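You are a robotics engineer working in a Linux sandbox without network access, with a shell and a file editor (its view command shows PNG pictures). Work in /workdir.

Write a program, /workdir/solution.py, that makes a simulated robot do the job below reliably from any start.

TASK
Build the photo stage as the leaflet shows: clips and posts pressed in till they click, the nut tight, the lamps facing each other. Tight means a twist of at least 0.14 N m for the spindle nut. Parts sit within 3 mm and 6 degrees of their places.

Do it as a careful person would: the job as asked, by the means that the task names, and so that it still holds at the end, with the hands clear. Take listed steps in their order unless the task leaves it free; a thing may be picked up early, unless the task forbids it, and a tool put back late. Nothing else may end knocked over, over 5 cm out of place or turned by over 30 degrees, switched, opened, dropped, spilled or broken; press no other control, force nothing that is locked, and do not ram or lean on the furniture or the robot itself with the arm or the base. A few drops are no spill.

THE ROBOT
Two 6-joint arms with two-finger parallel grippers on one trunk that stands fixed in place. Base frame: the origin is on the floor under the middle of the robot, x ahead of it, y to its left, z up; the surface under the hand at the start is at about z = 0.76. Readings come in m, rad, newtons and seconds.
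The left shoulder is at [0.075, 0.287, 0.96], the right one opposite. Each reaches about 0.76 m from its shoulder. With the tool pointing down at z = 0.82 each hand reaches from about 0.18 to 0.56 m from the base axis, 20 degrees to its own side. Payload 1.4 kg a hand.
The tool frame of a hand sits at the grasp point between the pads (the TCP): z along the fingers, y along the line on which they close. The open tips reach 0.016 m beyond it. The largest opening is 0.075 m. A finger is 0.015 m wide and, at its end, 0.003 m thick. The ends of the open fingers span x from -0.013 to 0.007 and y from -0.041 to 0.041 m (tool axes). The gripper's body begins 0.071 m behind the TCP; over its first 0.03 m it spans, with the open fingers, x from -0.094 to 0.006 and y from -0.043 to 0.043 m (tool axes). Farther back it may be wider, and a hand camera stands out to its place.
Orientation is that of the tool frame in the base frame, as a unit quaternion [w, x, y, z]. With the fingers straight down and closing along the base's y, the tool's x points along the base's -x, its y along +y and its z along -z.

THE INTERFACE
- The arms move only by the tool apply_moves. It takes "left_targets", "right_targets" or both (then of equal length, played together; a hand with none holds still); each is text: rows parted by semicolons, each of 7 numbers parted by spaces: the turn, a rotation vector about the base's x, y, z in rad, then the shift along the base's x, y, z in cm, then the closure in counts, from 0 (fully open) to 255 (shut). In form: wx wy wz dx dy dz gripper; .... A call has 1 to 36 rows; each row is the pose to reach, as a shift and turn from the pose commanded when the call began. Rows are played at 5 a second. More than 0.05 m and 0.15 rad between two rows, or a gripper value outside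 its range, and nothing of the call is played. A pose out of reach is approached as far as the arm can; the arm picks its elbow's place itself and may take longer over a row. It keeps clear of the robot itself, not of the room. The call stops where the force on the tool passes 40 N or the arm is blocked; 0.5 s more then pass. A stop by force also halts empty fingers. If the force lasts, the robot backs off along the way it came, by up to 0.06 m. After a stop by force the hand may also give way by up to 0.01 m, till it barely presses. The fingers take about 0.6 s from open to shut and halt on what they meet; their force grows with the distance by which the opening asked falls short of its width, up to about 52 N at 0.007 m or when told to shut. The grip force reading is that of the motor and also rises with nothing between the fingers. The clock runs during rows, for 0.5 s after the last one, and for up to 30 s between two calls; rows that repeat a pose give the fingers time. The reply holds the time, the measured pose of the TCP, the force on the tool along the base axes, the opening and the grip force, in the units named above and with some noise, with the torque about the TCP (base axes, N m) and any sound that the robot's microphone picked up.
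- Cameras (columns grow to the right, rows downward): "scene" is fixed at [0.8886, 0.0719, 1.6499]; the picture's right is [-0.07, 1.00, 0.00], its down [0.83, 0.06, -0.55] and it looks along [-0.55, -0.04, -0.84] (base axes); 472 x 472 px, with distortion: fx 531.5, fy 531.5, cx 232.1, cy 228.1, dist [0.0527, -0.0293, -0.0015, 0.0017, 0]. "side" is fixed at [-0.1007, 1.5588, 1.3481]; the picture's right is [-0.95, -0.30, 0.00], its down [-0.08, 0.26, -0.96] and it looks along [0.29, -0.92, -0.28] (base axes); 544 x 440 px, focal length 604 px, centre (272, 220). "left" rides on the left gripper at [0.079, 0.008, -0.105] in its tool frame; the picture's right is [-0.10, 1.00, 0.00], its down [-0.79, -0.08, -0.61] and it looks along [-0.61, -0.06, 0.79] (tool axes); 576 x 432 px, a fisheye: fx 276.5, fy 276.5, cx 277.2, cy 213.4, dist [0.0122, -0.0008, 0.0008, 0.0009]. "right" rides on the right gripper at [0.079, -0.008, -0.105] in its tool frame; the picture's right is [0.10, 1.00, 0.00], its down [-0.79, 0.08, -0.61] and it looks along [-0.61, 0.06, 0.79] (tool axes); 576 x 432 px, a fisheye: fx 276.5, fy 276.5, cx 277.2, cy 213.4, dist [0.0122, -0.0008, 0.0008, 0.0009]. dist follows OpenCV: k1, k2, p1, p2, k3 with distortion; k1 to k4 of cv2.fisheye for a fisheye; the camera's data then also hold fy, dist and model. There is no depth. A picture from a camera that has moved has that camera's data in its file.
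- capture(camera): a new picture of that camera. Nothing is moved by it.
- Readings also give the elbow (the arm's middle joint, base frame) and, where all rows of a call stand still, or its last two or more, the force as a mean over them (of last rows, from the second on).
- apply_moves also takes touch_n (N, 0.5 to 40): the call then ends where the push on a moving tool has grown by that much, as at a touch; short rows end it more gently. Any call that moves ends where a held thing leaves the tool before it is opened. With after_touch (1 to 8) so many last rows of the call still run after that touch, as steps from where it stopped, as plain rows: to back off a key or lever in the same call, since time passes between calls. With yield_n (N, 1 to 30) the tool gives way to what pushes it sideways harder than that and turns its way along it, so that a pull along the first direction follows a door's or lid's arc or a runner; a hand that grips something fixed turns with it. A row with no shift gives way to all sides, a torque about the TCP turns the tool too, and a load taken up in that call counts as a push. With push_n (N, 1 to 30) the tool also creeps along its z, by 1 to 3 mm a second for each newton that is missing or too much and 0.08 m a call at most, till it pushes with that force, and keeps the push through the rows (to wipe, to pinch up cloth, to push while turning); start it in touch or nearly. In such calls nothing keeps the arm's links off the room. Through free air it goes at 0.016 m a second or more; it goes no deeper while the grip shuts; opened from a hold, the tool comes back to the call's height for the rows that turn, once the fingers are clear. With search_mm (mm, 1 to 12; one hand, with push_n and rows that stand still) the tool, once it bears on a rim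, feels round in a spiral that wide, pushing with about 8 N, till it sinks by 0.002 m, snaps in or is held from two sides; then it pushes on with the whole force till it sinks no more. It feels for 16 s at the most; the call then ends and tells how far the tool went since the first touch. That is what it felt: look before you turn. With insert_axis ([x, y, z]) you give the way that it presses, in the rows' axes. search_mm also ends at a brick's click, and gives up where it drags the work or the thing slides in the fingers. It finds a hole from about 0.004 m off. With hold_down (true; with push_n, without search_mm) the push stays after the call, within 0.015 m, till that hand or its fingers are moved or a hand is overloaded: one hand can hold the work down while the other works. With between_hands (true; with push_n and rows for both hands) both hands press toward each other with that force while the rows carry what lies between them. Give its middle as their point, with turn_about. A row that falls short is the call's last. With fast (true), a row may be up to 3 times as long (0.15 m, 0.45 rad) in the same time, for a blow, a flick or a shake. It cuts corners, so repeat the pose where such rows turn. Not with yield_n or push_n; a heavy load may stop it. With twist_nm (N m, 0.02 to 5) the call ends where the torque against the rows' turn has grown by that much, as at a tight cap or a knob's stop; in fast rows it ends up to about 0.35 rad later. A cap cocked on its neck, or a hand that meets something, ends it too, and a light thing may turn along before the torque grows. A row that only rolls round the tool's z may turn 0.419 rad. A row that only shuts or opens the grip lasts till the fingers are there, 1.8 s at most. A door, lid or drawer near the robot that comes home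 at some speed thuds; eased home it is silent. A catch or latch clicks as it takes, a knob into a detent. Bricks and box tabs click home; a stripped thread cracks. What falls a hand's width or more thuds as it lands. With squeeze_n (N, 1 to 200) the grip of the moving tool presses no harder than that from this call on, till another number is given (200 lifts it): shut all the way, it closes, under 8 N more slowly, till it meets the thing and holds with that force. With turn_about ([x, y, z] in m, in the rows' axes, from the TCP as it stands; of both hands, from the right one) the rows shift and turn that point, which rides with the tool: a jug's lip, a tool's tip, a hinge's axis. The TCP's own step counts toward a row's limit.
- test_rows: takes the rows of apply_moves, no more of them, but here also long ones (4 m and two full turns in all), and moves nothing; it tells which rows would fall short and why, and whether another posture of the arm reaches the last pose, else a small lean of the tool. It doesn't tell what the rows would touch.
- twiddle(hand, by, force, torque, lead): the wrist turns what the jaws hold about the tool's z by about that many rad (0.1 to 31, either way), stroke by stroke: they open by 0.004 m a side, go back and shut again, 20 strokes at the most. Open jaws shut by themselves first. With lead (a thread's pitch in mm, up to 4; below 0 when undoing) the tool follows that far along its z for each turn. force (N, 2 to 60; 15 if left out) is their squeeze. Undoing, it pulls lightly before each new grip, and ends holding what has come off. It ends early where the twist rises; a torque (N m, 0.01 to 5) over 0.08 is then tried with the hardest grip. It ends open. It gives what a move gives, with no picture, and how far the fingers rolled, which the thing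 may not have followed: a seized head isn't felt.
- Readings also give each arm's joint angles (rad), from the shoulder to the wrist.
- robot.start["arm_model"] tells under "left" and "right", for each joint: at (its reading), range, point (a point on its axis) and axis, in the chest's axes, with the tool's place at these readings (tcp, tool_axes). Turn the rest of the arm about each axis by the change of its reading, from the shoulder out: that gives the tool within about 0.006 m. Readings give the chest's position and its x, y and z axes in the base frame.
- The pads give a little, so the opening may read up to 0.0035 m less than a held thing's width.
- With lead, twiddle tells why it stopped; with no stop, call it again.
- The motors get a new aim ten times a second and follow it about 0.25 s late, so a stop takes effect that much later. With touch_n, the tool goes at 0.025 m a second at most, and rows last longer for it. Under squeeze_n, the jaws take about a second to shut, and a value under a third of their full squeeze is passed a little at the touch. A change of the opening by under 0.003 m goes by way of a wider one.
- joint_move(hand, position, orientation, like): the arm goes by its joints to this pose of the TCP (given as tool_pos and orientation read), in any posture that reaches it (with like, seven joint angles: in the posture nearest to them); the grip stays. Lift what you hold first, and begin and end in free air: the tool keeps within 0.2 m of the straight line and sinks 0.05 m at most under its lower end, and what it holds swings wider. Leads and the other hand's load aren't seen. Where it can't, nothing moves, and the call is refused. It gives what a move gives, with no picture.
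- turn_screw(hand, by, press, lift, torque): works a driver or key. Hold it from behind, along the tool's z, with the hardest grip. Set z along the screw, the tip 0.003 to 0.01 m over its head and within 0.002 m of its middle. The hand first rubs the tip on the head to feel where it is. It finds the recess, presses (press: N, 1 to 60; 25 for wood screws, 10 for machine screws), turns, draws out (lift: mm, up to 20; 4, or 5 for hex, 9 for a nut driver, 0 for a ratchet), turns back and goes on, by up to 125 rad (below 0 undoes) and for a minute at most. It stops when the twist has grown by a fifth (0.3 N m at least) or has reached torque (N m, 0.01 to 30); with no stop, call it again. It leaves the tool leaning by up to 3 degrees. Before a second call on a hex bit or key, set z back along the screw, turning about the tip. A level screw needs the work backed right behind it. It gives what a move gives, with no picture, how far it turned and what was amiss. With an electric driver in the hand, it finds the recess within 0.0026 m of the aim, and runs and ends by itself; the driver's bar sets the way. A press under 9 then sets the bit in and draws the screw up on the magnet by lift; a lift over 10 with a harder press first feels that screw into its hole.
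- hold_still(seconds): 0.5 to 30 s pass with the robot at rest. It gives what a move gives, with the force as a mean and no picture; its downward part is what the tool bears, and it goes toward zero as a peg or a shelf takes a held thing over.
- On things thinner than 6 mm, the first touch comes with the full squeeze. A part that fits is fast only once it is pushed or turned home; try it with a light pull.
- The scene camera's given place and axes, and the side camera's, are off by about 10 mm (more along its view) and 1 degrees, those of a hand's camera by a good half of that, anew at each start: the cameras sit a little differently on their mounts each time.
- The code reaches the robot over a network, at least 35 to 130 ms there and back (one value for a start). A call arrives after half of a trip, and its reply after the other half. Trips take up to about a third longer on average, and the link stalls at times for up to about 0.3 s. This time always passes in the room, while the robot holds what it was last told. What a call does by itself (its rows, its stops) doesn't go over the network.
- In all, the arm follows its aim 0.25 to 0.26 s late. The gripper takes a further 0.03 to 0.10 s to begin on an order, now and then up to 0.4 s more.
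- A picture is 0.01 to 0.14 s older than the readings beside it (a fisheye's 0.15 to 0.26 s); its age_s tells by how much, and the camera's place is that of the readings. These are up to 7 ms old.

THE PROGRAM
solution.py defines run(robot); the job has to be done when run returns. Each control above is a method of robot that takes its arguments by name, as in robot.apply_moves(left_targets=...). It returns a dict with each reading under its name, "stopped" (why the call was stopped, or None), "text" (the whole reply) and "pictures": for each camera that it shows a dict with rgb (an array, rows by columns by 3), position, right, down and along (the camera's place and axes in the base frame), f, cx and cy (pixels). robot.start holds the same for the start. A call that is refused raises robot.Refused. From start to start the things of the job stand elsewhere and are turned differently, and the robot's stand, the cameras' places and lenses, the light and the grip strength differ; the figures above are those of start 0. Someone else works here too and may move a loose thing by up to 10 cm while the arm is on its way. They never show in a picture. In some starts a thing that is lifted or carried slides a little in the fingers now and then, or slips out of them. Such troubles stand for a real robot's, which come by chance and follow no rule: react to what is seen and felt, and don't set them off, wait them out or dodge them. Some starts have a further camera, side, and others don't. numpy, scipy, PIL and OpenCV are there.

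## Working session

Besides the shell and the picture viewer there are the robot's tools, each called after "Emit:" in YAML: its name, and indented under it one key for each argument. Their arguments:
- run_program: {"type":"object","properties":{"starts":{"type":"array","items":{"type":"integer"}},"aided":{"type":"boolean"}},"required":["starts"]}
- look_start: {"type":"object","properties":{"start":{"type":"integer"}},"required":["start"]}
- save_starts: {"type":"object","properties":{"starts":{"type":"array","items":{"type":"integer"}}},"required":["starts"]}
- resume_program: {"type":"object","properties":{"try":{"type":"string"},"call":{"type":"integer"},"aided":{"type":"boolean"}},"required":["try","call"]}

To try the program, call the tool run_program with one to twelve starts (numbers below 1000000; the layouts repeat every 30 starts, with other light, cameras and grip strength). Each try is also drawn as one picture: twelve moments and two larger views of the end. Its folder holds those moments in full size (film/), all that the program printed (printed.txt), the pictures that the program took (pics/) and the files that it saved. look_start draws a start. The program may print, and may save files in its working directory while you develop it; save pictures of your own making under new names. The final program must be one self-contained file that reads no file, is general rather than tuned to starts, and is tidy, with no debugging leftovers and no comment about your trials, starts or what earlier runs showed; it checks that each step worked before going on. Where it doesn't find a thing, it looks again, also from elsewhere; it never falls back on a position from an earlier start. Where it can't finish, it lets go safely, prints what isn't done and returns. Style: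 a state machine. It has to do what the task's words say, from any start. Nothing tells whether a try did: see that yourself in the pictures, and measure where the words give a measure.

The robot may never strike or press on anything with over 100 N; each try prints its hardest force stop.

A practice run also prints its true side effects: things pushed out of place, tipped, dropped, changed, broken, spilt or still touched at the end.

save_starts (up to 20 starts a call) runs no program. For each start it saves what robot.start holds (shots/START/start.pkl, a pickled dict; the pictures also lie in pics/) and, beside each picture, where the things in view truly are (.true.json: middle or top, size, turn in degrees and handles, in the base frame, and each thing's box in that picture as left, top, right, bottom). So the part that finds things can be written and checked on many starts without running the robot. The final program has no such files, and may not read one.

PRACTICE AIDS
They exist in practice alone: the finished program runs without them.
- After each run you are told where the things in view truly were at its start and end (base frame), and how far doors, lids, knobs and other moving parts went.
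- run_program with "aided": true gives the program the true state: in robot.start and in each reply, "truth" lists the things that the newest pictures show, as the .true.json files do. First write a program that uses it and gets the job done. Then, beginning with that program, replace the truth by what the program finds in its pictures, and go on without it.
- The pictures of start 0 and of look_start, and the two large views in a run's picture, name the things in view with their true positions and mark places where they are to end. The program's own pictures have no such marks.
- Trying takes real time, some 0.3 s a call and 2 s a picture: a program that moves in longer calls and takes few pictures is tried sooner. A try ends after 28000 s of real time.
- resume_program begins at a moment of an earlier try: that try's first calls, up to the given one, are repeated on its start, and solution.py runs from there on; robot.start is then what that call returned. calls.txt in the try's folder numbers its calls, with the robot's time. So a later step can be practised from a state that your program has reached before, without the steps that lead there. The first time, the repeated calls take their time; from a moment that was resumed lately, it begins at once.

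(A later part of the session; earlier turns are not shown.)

Emit:
run_program:
  starts: [13,19,6,7,10,15,20,23,27,28]
  aided: true

```text
start 13: the program ran to its end; ended at 1917 s after 917 calls; force stops 0; side effects: none; picture: runs/015_start13/film.png
truly, at the start (base frame, m): stage base middle [0.392, 0.05, 0.795], turned -90.0 degrees; bearing ring middle [0.412, 0.225, 0.771], turned -50.0 degrees; white platter middle [0.204, 0.285, 0.774], turned 174.0 degrees; red plinth middle [0.253, -0.069, 0.782], turned 141.0 degrees; green backdrop middle [0.387, 0.343, 0.826], turned 0.0 degrees; lamp head middle [0.238, -0.288, 0.781], turned -178.0 degrees; orange filter middle [0.367, -0.211, 0.791], turned -90.0 degrees; lamp head middle [0.217, -0.161, 0.784], turned -66.0 degrees; blue filter middle [0.367, -0.147, 0.791], turned -90.0 degrees; spindle nut middle [0.226, 0.023, 0.772], turned -25.0 degrees; yellow card clip middle [0.528, -0.215, 0.77], turned -63.0 degrees; yellow card clip middle [0.512, -0.177, 0.777], turned 94.0 degrees; lamp post middle [0.444, -0.122, 0.811], turned -90.0 degrees; lamp post middle [0.444, -0.158, 0.811], turned -90.0 degrees; grey kit board middle [0.332, 0.05, 0.771], turned -90.0 degrees; cross screwdriver middle [0.504, -0.335, 0.771], turned 3.0 degrees
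truly, at the end (base frame, m): stage base middle [0.392, 0.05, 0.795], turned -90.0 degrees; bearing ring middle [0.381, 0.05, 0.793], turned -81.0 degrees; white platter middle [0.381, 0.05, 0.806], turned 70.0 degrees; red plinth middle [0.381, 0.05, 0.819], turned 171.0 degrees; green backdrop middle [0.459, 0.049, 0.854], turned -90.0 degrees; lamp head middle [0.348, -0.05, 0.866], turned 89.0 degrees; orange filter middle [0.346, 0.137, 0.877], turned -91.0 degrees; lamp head middle [0.347, 0.15, 0.866], turned -92.0 degrees; blue filter middle [0.348, -0.037, 0.877], turned -91.0 degrees; yellow card clip middle [0.458, 0.106, 0.794], turned -90.0 degrees; yellow card clip middle [0.458, -0.006, 0.794], turned 90.0 degrees; lamp post middle [0.347, 0.15, 0.818], turned -152.0 degrees; lamp post middle [0.347, -0.05, 0.818], turned -25.0 degrees; vernier calliper middle [0.419, 0.502, 0.763], turned -90.0 degrees; calliper slide middle [0.431, 0.549, 0.764], slid to -0.0 (shut 0.0, open 0.1); magnetic bit handle middle [0.494, -0.435, 0.771], turned 1.0 degrees
truly, parts that move: calliper slide slides from 0 (shut) to 100 (open) mm: -0 at the start, -0 to -0 on the way, -0 at the end
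bearing ring 268; platter: the platter has left the left hand
platter 388; spindle nut 818; plinth 897; left clip: the left hand did not get the clip
left clip: the left hand did not get the clip
left clip: the left hand did not get the clip
left clip 1132; right clip 1194; left post 1280; right post 1348; left lamp 1488; right lamp 1610; orange filter 1715; blue filter 1783; backdrop 1874; undone [] calls 917 t 1917 wall 5519

start 19: the program ran to its end; ended at 1580 s after 779 calls; force stops 0; side effects: none; picture: runs/015_start19/film.png
truly, at the start (base frame, m): stage base middle [0.442, 0.05, 0.795], turned -90.0 degrees; bearing ring middle [0.508, 0.255, 0.771], turned 149.0 degrees; white platter middle [0.24, 0.276, 0.774], turned -164.0 degrees; red plinth middle [0.305, -0.326, 0.776], turned 85.0 degrees; green backdrop middle [0.437, 0.343, 0.826], turned 0.0 degrees; lamp head middle [0.227, -0.052, 0.784], turned -153.0 degrees; orange filter middle [0.417, -0.211, 0.791], turned -90.0 degrees; lamp head middle [0.274, -0.133, 0.784], turned 58.0 degrees; blue filter middle [0.417, -0.147, 0.791], turned -90.0 degrees; spindle nut middle [0.224, 0.1, 0.772], turned 60.0 degrees; yellow card clip middle [0.583, -0.065, 0.777], turned 133.0 degrees; yellow card clip middle [0.539, -0.126, 0.783], turned -20.0 degrees; lamp post middle [0.494, -0.122, 0.811], turned -90.0 degrees; lamp post middle [0.494, -0.158, 0.811], turned -90.0 degrees; grey kit board middle [0.382, 0.05, 0.771], turned -90.0 degrees; cross screwdriver middle [0.554, -0.335, 0.771], turned 3.0 degrees
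truly, at the end (base frame, m): stage base middle [0.442, 0.05, 0.795], turned -90.0 degrees; bearing ring middle [0.43, 0.05, 0.793], turned 56.0 degrees; white platter middle [0.43, 0.049, 0.806], turned -16.0 degrees; red plinth middle [0.429, 0.049, 0.819], turned 34.0 degrees; green backdrop middle [0.508, 0.05, 0.854], turned -90.0 degrees; lamp head middle [0.397, 0.15, 0.866], turned -90.0 degrees; orange filter middle [0.397, 0.136, 0.877], turned -90.0 degrees; lamp head middle [0.397, -0.05, 0.866], turned 90.0 degrees; blue filter middle [0.396, -0.037, 0.877], turned -91.0 degrees; spindle nut middle [0.43, 0.05, 0.822], turned 96.0 degrees; yellow card clip middle [0.508, 0.106, 0.794], turned 91.0 degrees; yellow card clip middle [0.508, -0.006, 0.794], turned 90.0 degrees; lamp post middle [0.397, 0.15, 0.818], turned 0.0 degrees; lamp post middle [0.397, -0.05, 0.818], turned -148.0 degrees; vernier calliper middle [0.469, 0.502, 0.763], turned -90.0 degrees; calliper slide middle [0.481, 0.549, 0.764], slid to -0.0 (shut 0.0, open 0.1)
truly, parts that move: calliper slide slides from 0 (shut) to 100 (open) mm: -0 at the start, -0 to -0 on the way, -0 at the end
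bearing ring 261; platter 347; spindle nut 726; plinth 804; left clip 889; right clip 967; left post 1050; right post 1123; left lamp 1199; right lamp 1278; orange filter 1359; blue filter 1431; backdrop 1542; undone [] calls 779 t 1580 wall 4466

start 6: the program ran to its end; ended at 1873 s after 939 calls; force stops 0; side effects: none; picture: runs/015_start6/film.png
truly, at the start (base frame, m): stage base middle [0.442, 0.1, 0.795], turned -90.0 degrees; bearing ring middle [0.531, 0.278, 0.771], turned 71.0 degrees; white platter middle [0.261, 0.246, 0.774], turned -24.0 degrees; red plinth middle [0.224, 0.107, 0.782], turned -73.0 degrees; green backdrop middle [0.437, 0.393, 0.826], turned 0.0 degrees; lamp head middle [0.414, -0.324, 0.778], turned 22.0 degrees; orange filter middle [0.417, -0.161, 0.791], turned -90.0 degrees; lamp head middle [0.278, -0.158, 0.784], turned -160.0 degrees; blue filter middle [0.417, -0.097, 0.791], turned -90.0 degrees; spindle nut middle [0.284, 0.455, 0.766], turned -164.0 degrees; yellow card clip middle [0.552, -0.145, 0.777], turned 1.0 degrees; yellow card clip middle [0.558, -0.074, 0.777], turned -15.0 degrees; lamp post middle [0.494, -0.072, 0.811], turned -90.0 degrees; lamp post middle [0.494, -0.108, 0.811], turned -90.0 degrees; magnetic bit handle middle [0.544, -0.385, 0.771], turned 1.0 degrees; flat screwdriver middle [0.559, -0.335, 0.771], turned -2.0 degrees
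truly, at the end (base frame, m): stage base middle [0.442, 0.1, 0.795], turned -90.0 degrees; white platter middle [0.43, 0.1, 0.806], turned -6.0 degrees; red plinth middle [0.431, 0.101, 0.819], turned 105.0 degrees; green backdrop middle [0.508, 0.1, 0.854], turned -90.0 degrees; lamp head middle [0.397, 0.0, 0.866], turned 90.0 degrees; orange filter middle [0.397, 0.187, 0.877], turned -90.0 degrees; lamp head middle [0.398, 0.2, 0.866], turned -90.0 degrees; blue filter middle [0.398, 0.014, 0.877], turned -90.0 degrees; spindle nut middle [0.43, 0.1, 0.821], turned 120.0 degrees; yellow card clip middle [0.508, 0.044, 0.794], turned -90.0 degrees; yellow card clip middle [0.508, 0.156, 0.794], turned -90.0 degrees; lamp post middle [0.398, 0.2, 0.818], turned 46.0 degrees; lamp post middle [0.397, 0.0, 0.818], turned -75.0 degrees; vernier calliper middle [0.469, 0.552, 0.763], turned -90.0 degrees; screw test block middle [0.53, -0.5, 0.77], turned -84.0 degrees; calliper slide middle [0.481, 0.599, 0.764], slid to -0.0 (shut 0.0, open 0.1)
truly, parts that move: calliper slide slides from 0 (shut) to 100 (open) mm: -0 at the start, -0 to -0 on the way, -0 at the end
bearing ring: the bearing ring has swung round in the fingers
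bearing ring: the bearing ring has swung round in the fingers
bearing ring 291; platter 360; spindle nut 785; plinth 860; left clip 1036; right clip 1118; left post 1204; right post 1283; left lamp 1376; right lamp: the lamp is not where it was
right lamp 1556; orange filter 1662; blue filter 1743; backdrop 1846; undone [] calls 939 t 1873 wall 5184

start 7: the program ran to its end; ended at 2040 s after 1018 calls; force stops 0; side effects: none; picture: runs/015_start7/film.png
truly, at the start (base frame, m): stage base middle [0.442, 0.0, 0.795], turned -90.0 degrees; bearing ring middle [0.57, 0.188, 0.765], turned -75.0 degrees; white platter middle [0.26, 0.246, 0.774], turned -24.0 degrees; red plinth middle [0.243, -0.331, 0.781], turned 119.0 degrees; green backdrop middle [0.437, 0.293, 0.826], turned 0.0 degrees; lamp head middle [0.3, -0.074, 0.784], turned 27.0 degrees; orange filter middle [0.417, -0.261, 0.791], turned -90.0 degrees; lamp head middle [0.323, -0.366, 0.778], turned -144.0 degrees; blue filter middle [0.417, -0.197, 0.791], turned -90.0 degrees; spindle nut middle [0.236, -0.132, 0.772], turned 124.0 degrees; yellow card clip middle [0.572, -0.271, 0.777], turned 4.0 degrees; yellow card clip middle [0.589, -0.124, 0.777], turned 162.0 degrees; lamp post middle [0.494, -0.172, 0.811], turned -90.0 degrees; lamp post middle [0.494, -0.208, 0.811], turned -90.0 degrees; grey kit board middle [0.382, 0.0, 0.771], turned -90.0 degrees; cross screwdriver middle [0.554, -0.385, 0.771], turned 3.0 degrees
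truly, at the end (base frame, m): stage base middle [0.442, 0.0, 0.795], turned -90.0 degrees; bearing ring middle [0.43, 0.0, 0.793], turned 163.0 degrees; white platter middle [0.43, 0.0, 0.806], turned -97.0 degrees; red plinth middle [0.429, 0.0, 0.819], turned 84.0 degrees; green backdrop middle [0.511, 0.0, 0.854], turned -90.0 degrees; lamp head middle [0.397, -0.1, 0.866], turned 90.0 degrees; orange filter middle [0.397, 0.087, 0.877], turned -89.0 degrees; lamp head middle [0.398, 0.1, 0.866], turned -89.0 degrees; blue filter middle [0.397, -0.087, 0.877], turned -90.0 degrees; spindle nut middle [0.43, 0.0, 0.821], turned -129.0 degrees; yellow card clip middle [0.508, -0.056, 0.794], turned 90.0 degrees; yellow card clip middle [0.509, 0.056, 0.794], turned 90.0 degrees; lamp post middle [0.398, 0.1, 0.818], turned -100.0 degrees; lamp post middle [0.397, -0.1, 0.818], turned 17.0 degrees; calliper slide middle [0.481, 0.499, 0.764], slid to -0.0 (shut 0.0, open 0.1); vernier calliper middle [0.469, 0.452, 0.763], turned -90.0 degrees
truly, parts that move: calliper slide slides from 0 (shut) to 100 (open) mm: -0 at the start, -0 to -0 on the way, -0 at the end
bearing ring 329; platter 411; spindle nut 835; plinth 913; left clip: the clip is not where it was
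left clip: the left hand did not get the clip
left clip: the left hand did not get the clip
left clip: the left hand did not get the clip
left clip: the left hand did not get the clip
left clip 1221; right clip 1305; left post 1404; right post 1564; left lamp 1645; right lamp 1724; orange filter 1817; blue filter 1884; backdrop 2001; undone [] calls 1018 t 2040 wall 5699

start 10: the program ran to its end; ended at 1943 s after 925 calls; force stops 0; side effects: none; picture: runs/015_start10/film.png
truly, at the start (base frame, m): stage base middle [0.442, 0.15, 0.795], turned -90.0 degrees; bearing ring middle [0.51, 0.384, 0.771], turned -123.0 degrees; white platter middle [0.347, 0.36, 0.774], turned -173.0 degrees; red plinth middle [0.208, 0.254, 0.78], turned 0.0 degrees; green backdrop middle [0.437, 0.443, 0.826], turned 0.0 degrees; lamp head middle [0.307, 0.074, 0.784], turned -174.0 degrees; orange filter middle [0.417, -0.111, 0.791], turned -90.0 degrees; lamp head middle [0.225, -0.121, 0.784], turned -3.0 degrees; blue filter middle [0.417, -0.047, 0.791], turned -90.0 degrees; spindle nut middle [0.23, 0.074, 0.772], turned -19.0 degrees; yellow card clip middle [0.538, -0.001, 0.783], turned -171.0 degrees; yellow card clip middle [0.579, 0.042, 0.777], turned 161.0 degrees; lamp post middle [0.494, -0.022, 0.811], turned -90.0 degrees; lamp post middle [0.494, -0.058, 0.811], turned -90.0 degrees; grey kit board middle [0.382, 0.15, 0.771], turned -90.0 degrees; pry bar cover plate middle [0.591, 0.162, 0.768], turned -92.0 degrees
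truly, at the end (base frame, m): stage base middle [0.442, 0.15, 0.795], turned -90.0 degrees; bearing ring middle [0.43, 0.151, 0.793], turned -33.0 degrees; white platter middle [0.43, 0.15, 0.806], turned 49.0 degrees; red plinth middle [0.43, 0.15, 0.819], turned -134.0 degrees; green backdrop middle [0.509, 0.149, 0.854], turned -90.0 degrees; lamp head middle [0.396, 0.05, 0.866], turned 89.0 degrees; orange filter middle [0.399, 0.237, 0.877], turned -90.0 degrees; lamp head middle [0.398, 0.251, 0.866], turned -90.0 degrees; blue filter middle [0.396, 0.063, 0.877], turned -91.0 degrees; spindle nut middle [0.43, 0.15, 0.821], turned 74.0 degrees; yellow card clip middle [0.509, 0.206, 0.794], turned 90.0 degrees; yellow card clip middle [0.508, 0.094, 0.794], turned 90.0 degrees; lamp post middle [0.398, 0.251, 0.818], turned -47.0 degrees; lamp post middle [0.397, 0.051, 0.818], turned -76.0 degrees; vernier calliper middle [0.469, 0.602, 0.763], turned -90.0 degrees; screw test block middle [0.53, -0.45, 0.77], turned -84.0 degrees
truly, parts that move: calliper slide slides from 0 (shut) to 100 (open) mm: -0 at the start, -0 to -0 on the way, -0 at the end
bearing ring 287; platter 360; spindle nut 777; plinth 854; left clip 944; right clip 1008; left post 1101; right post 1208; left lamp 1282; right lamp: the left hand did not get the lamp
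right lamp: the left hand did not get the lamp
right lamp: the left hand did not get the lamp
right lamp: the left hand did not get the lamp
right lamp: the left hand did not get the lamp
right lamp 1614; orange filter 1708; blue filter 1796; backdrop 1878; backdrop 1937; undone [] calls 925 t 1943 wall 5312

start 15: the program ran to its end; ended at 2058 s after 1050 calls; force stops 0; side effects: none; picture: runs/015_start15/film.png
truly, at the start (base frame, m): stage base middle [0.442, 0.1, 0.795], turned -90.0 degrees; bearing ring middle [0.567, 0.291, 0.768], turned -10.0 degrees; white platter middle [0.257, 0.256, 0.774], turned -25.0 degrees; red plinth middle [0.292, -0.022, 0.782], turned -76.0 degrees; green backdrop middle [0.437, 0.393, 0.826], turned 0.0 degrees; lamp head middle [0.202, 0.118, 0.778], turned 1.0 degrees; orange filter middle [0.417, -0.161, 0.791], turned -90.0 degrees; lamp head middle [0.236, -0.189, 0.784], turned 96.0 degrees; blue filter middle [0.417, -0.097, 0.791], turned -90.0 degrees; spindle nut middle [0.257, -0.139, 0.772], turned -113.0 degrees; yellow card clip middle [0.56, -0.104, 0.772], turned 31.0 degrees; yellow card clip middle [0.58, -0.158, 0.777], turned -110.0 degrees; lamp post middle [0.494, -0.072, 0.811], turned -90.0 degrees; lamp post middle [0.494, -0.108, 0.811], turned -90.0 degrees; grey kit board middle [0.382, 0.1, 0.771], turned -90.0 degrees; cross screwdriver middle [0.554, -0.285, 0.771], turned 3.0 degrees
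truly, at the end (base frame, m): stage base middle [0.443, 0.1, 0.795], turned -90.0 degrees; bearing ring middle [0.431, 0.1, 0.793], turned -16.0 degrees; white platter middle [0.431, 0.1, 0.806], turned 97.0 degrees; red plinth middle [0.431, 0.1, 0.819], turned -63.0 degrees; green backdrop middle [0.509, 0.1, 0.854], turned -90.0 degrees; lamp head middle [0.398, 0.2, 0.866], turned -88.0 degrees; orange filter middle [0.398, 0.187, 0.877], turned -88.0 degrees; lamp head middle [0.397, -0.001, 0.866], turned 89.0 degrees; blue filter middle [0.397, 0.012, 0.877], turned -91.0 degrees; spindle nut middle [0.431, 0.1, 0.821], turned 50.0 degrees; yellow card clip middle [0.509, 0.155, 0.794], turned -91.0 degrees; yellow card clip middle [0.509, 0.043, 0.794], turned -91.0 degrees; lamp post middle [0.398, 0.2, 0.818], turned 34.0 degrees; lamp post middle [0.398, 0.0, 0.818], turned 91.0 degrees; vernier calliper middle [0.469, 0.552, 0.763], turned -90.0 degrees; screw test block middle [0.53, -0.5, 0.77], turned -84.0 degrees
truly, parts that move: calliper slide slides from 0 (shut) to 100 (open) mm: -0 at the start, -0 to -0 on the way, -0 at the end
bearing ring 268; platter 335; spindle nut 737; plinth 789; left clip 950; right clip 1023; left post: the left post does not go into its seat
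left post 1491; right post 1563; left lamp 1650; right lamp 1773; orange filter 1862; blue filter 1944; backdrop 2029; undone [] calls 1050 t 2058 wall 5985

start 20: the program ran to its end; ended at 2232 s after 1174 calls; force stops 0; side effects: none; picture: runs/015_start20/film.png
truly, at the start (base frame, m): stage base middle [0.442, 0.2, 0.795], turned -90.0 degrees; bearing ring middle [0.531, 0.396, 0.771], turned -172.0 degrees; white platter middle [0.337, 0.405, 0.774], turned -90.0 degrees; red plinth middle [0.229, 0.202, 0.782], turned 60.0 degrees; green backdrop middle [0.437, 0.493, 0.826], turned 0.0 degrees; lamp head middle [0.287, -0.114, 0.784], turned 107.0 degrees; orange filter middle [0.417, -0.061, 0.791], turned -90.0 degrees; lamp head middle [0.235, 0.068, 0.784], turned -168.0 degrees; blue filter middle [0.417, 0.003, 0.791], turned -90.0 degrees; spindle nut middle [0.339, 0.591, 0.766], turned 147.0 degrees; yellow card clip middle [0.577, -0.009, 0.777], turned 126.0 degrees; yellow card clip middle [0.593, 0.072, 0.777], turned 6.0 degrees; lamp post middle [0.494, 0.028, 0.811], turned -90.0 degrees; lamp post middle [0.494, -0.008, 0.811], turned -90.0 degrees; grey kit board middle [0.382, 0.2, 0.771], turned -90.0 degrees; screw test block middle [0.53, -0.4, 0.77], turned -84.0 degrees
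truly, at the end (base frame, m): stage base middle [0.442, 0.2, 0.795], turned -90.0 degrees; white platter middle [0.43, 0.201, 0.806], turned -9.0 degrees; red plinth middle [0.43, 0.201, 0.819], turned -55.0 degrees; green backdrop middle [0.508, 0.199, 0.854], turned -90.0 degrees; lamp head middle [0.397, 0.3, 0.866], turned -90.0 degrees; orange filter middle [0.396, 0.288, 0.877], turned -90.0 degrees; lamp head middle [0.397, 0.1, 0.866], turned 88.0 degrees; blue filter middle [0.397, 0.113, 0.877], turned -92.0 degrees; spindle nut middle [0.43, 0.2, 0.821], turned -165.0 degrees; yellow card clip middle [0.508, 0.256, 0.794], turned 90.0 degrees; yellow card clip middle [0.508, 0.144, 0.794], turned -90.0 degrees; lamp post middle [0.397, 0.3, 0.818], turned 74.0 degrees; lamp post middle [0.397, 0.1, 0.818], turned -61.0 degrees; screw test block middle [0.53, -0.4, 0.77], turned -84.0 degrees; vernier calliper middle [0.469, 0.652, 0.763], turned -90.0 degrees; grey kit board middle [0.382, 0.2, 0.771], turned -90.0 degrees
truly, parts that move: calliper slide slides from 0 (shut) to 100 (open) mm: -0 at the start, -0 to -0 on the way, -0 at the end
bearing ring: the bearing ring has swung round in the fingers
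bearing ring: the bearing ring has swung round in the fingers
bearing ring 352; platter 427; spindle nut: no way to bring the spindle nut to its place
spindle nut: no way to bring the spindle nut to its place
spindle nut 944; plinth 1010; left clip 1107; right clip 1177; left post 1284; right post 1361; left lamp 1438; right lamp: the right lamp does not go into its seat
right lamp 1894; orange filter 1981; blue filter 2068; backdrop 2209; undone [] calls 1174 t 2232 wall 6311

start 23: the program ran to its end; ended at 2167 s after 1172 calls; force stops 0; side effects: none; picture: runs/015_start23/film.png
truly, at the start (base frame, m): stage base middle [0.442, 0.1, 0.795], turned -90.0 degrees; bearing ring middle [0.557, 0.338, 0.769], turned 9.0 degrees; white platter middle [0.242, 0.328, 0.774], turned 169.0 degrees; red plinth middle [0.398, -0.293, 0.776], turned -17.0 degrees; green backdrop middle [0.437, 0.393, 0.826], turned 0.0 degrees; lamp head middle [0.255, -0.188, 0.784], turned -10.0 degrees; orange filter middle [0.417, -0.161, 0.791], turned -90.0 degrees; lamp head middle [0.203, 0.0, 0.781], turned 87.0 degrees; blue filter middle [0.417, -0.097, 0.791], turned -90.0 degrees; spindle nut middle [0.254, 0.175, 0.772], turned -84.0 degrees; yellow card clip middle [0.566, 0.009, 0.777], turned -58.0 degrees; yellow card clip middle [0.558, -0.079, 0.777], turned -143.0 degrees; lamp post middle [0.494, -0.072, 0.811], turned -90.0 degrees; lamp post middle [0.494, -0.108, 0.811], turned -90.0 degrees; grey kit board middle [0.382, 0.1, 0.771], turned -90.0 degrees; cross screwdriver middle [0.554, -0.285, 0.771], turned 3.0 degrees
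truly, at the end (base frame, m): stage base middle [0.442, 0.1, 0.795], turned -90.0 degrees; bearing ring middle [0.43, 0.101, 0.793], turned -26.0 degrees; white platter middle [0.43, 0.1, 0.806], turned -103.0 degrees; red plinth middle [0.429, 0.1, 0.819], turned -5.0 degrees; green backdrop middle [0.508, 0.1, 0.854], turned -90.0 degrees; lamp head middle [0.255, -0.188, 0.784], turned -10.0 degrees; orange filter middle [0.396, 0.188, 0.877], turned -91.0 degrees; lamp head middle [0.397, 0.201, 0.866], turned -91.0 degrees; blue filter middle [0.417, -0.098, 0.791], turned -90.0 degrees; spindle nut middle [0.43, 0.1, 0.821], turned -51.0 degrees; yellow card clip middle [0.508, 0.156, 0.794], turned -90.0 degrees; yellow card clip middle [0.508, 0.044, 0.794], turned 90.0 degrees; lamp post middle [0.397, 0.201, 0.818], turned 27.0 degrees; lamp post middle [0.263, 0.024, 0.773], turned 18.0 degrees; vernier calliper middle [0.469, 0.552, 0.763], turned -90.0 degrees; calliper slide middle [0.481, 0.599, 0.764], slid to -0.0 (shut 0.0, open 0.1)
truly, parts that move: calliper slide slides from 0 (shut) to 100 (open) mm: -0 at the start, -0 to -0 on the way, -0 at the end
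bearing ring 339; platter 417; spindle nut 842; plinth 916; left clip 982; right clip 1090; left post 1324; right post: the right post cannot be lined up with its seat
right post: the right hand has met something on its way
right post: the right hand has met something on its way
right post: the right hand has met something on its way
right post: the right hand has met something on its way
right post: the right hand has met something on its way
right post: the right hand has met something on its way
right post: the right hand has met something on its way
right post: the right hand has met something on its way
right post: the right hand has met something on its way
SKIPPED right post
SKIPPED right lamp
SKIPPED blue filter
left lamp: the lamp is not where it was
left lamp 1956; orange filter 2041; backdrop 2151; undone ['right post', 'right lamp', 'blue filter'] calls 1171 t 2168 wall 5942

start 27: the program ran to its end; ended at 1926 s after 921 calls; force stops 0; side effects: none; picture: runs/015_start27/film.png
truly, at the start (base frame, m): stage base middle [0.442, 0.05, 0.795], turned -90.0 degrees; bearing ring middle [0.494, 0.288, 0.771], turned 42.0 degrees; white platter middle [0.257, 0.26, 0.774], turned 88.0 degrees; red plinth middle [0.239, -0.017, 0.782], turned -46.0 degrees; green backdrop middle [0.437, 0.343, 0.826], turned 0.0 degrees; lamp head middle [0.204, 0.086, 0.781], turned -86.0 degrees; orange filter middle [0.417, -0.211, 0.791], turned -90.0 degrees; lamp head middle [0.353, -0.118, 0.784], turned -69.0 degrees; blue filter middle [0.417, -0.147, 0.791], turned -90.0 degrees; spindle nut middle [0.38, 0.436, 0.766], turned -59.0 degrees; yellow card clip middle [0.557, -0.137, 0.771], turned 81.0 degrees; yellow card clip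 middle [0.568, -0.211, 0.777], turned -7.0 degrees; lamp post middle [0.494, -0.122, 0.811], turned -90.0 degrees; lamp post middle [0.494, -0.158, 0.811], turned -90.0 degrees; grey kit board middle [0.382, 0.05, 0.771], turned -90.0 degrees; magnetic bit handle middle [0.544, -0.435, 0.771], turned 1.0 degrees
truly, at the end (base frame, m): stage base middle [0.443, 0.05, 0.795], turned -90.0 degrees; white platter middle [0.43, 0.05, 0.806], turned -138.0 degrees; red plinth middle [0.43, 0.051, 0.819], turned 132.0 degrees; green backdrop middle [0.509, 0.05, 0.854], turned -90.0 degrees; lamp head middle [0.397, 0.15, 0.866], turned -91.0 degrees; orange filter middle [0.396, 0.137, 0.877], turned -90.0 degrees; lamp head middle [0.397, -0.05, 0.866], turned 90.0 degrees; blue filter middle [0.397, -0.037, 0.877], turned 90.0 degrees; spindle nut middle [0.431, 0.05, 0.821], turned -77.0 degrees; yellow card clip middle [0.509, 0.106, 0.794], turned 90.0 degrees; yellow card clip middle [0.509, -0.006, 0.794], turned -90.0 degrees; lamp post middle [0.398, 0.15, 0.818], turned -107.0 degrees; lamp post middle [0.398, -0.05, 0.818], turned -135.0 degrees; vernier calliper middle [0.469, 0.502, 0.763], turned -90.0 degrees; calliper slide middle [0.481, 0.549, 0.764], slid to -0.0 (shut 0.0, open 0.1); magnetic bit handle middle [0.544, -0.435, 0.771], turned 1.0 degrees
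truly, parts that move: calliper slide slides from 0 (shut) to 100 (open) mm: -0 at the start, -0 to -0 on the way, -0 at the end
bearing ring: the ring is not where it was
bearing ring 326; platter 409; spindle nut 832; plinth 895; left clip: the left hand did not get the clip
left clip 1069; right clip 1173; left post 1264; right post 1334; left lamp 1460; right lamp 1539; orange filter 1623; blue filter: the blue has left the right hand
blue filter 1748; backdrop 1886; undone [] calls 921 t 1926 wall 5554

start 28: the program ran to its end; ended at 1648 s after 831 calls; force stops 0; side effects: none; picture: runs/015_start28/film.png
truly, at the start (base frame, m): stage base middle [0.442, 0.15, 0.795], turned -90.0 degrees; bearing ring middle [0.5, 0.384, 0.771], turned 0.0 degrees; white platter middle [0.395, 0.365, 0.774], turned -95.0 degrees; red plinth middle [0.296, -0.114, 0.782], turned -6.0 degrees; green backdrop middle [0.437, 0.443, 0.826], turned 0.0 degrees; lamp head middle [0.354, -0.243, 0.778], turned 94.0 degrees; orange filter middle [0.417, -0.111, 0.791], turned -90.0 degrees; lamp head middle [0.262, 0.208, 0.784], turned 79.0 degrees; blue filter middle [0.417, -0.047, 0.791], turned -90.0 degrees; spindle nut middle [0.324, 0.03, 0.772], turned 175.0 degrees; yellow card clip middle [0.576, -0.064, 0.777], turned 51.0 degrees; yellow card clip middle [0.588, -0.012, 0.777], turned -17.0 degrees; lamp post middle [0.494, -0.022, 0.811], turned -90.0 degrees; lamp post middle [0.494, -0.058, 0.811], turned -90.0 degrees; grey kit board middle [0.382, 0.15, 0.771], turned -90.0 degrees; cross screwdriver middle [0.554, -0.235, 0.771], turned 3.0 degrees
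truly, at the end (base frame, m): stage base middle [0.442, 0.15, 0.795], turned -90.0 degrees; bearing ring middle [0.43, 0.151, 0.793], turned 166.0 degrees; white platter middle [0.43, 0.151, 0.806], turned -120.0 degrees; red plinth middle [0.431, 0.152, 0.819], turned -29.0 degrees; green backdrop middle [0.508, 0.15, 0.854], turned -90.0 degrees; lamp head middle [0.397, 0.05, 0.866], turned 90.0 degrees; orange filter middle [0.398, 0.238, 0.877], turned -91.0 degrees; lamp head middle [0.397, 0.251, 0.866], turned -91.0 degrees; blue filter middle [0.397, 0.064, 0.877], turned -90.0 degrees; spindle nut middle [0.43, 0.15, 0.821], turned -75.0 degrees; yellow card clip middle [0.508, 0.094, 0.794], turned 90.0 degrees; yellow card clip middle [0.508, 0.206, 0.794], turned -90.0 degrees; lamp post middle [0.397, 0.25, 0.818], turned -2.0 degrees; lamp post middle [0.397, 0.05, 0.818], turned -76.0 degrees; vernier calliper middle [0.468, 0.602, 0.763], turned -90.0 degrees; screw test block middle [0.53, -0.45, 0.77], turned -84.0 degrees
truly, parts that move: calliper slide slides from 0 (shut) to 100 (open) mm: -0 at the start, -0 to -0 on the way, -0 at the end
bearing ring 290; platter 354; spindle nut 772; plinth 835; left clip 922; right clip 1025; left post 1128; right post 1191; left lamp 1253; right lamp 1325; orange filter 1431; blue filter 1522; backdrop 1620; undone [] calls 831 t 1648 wall 4611
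```

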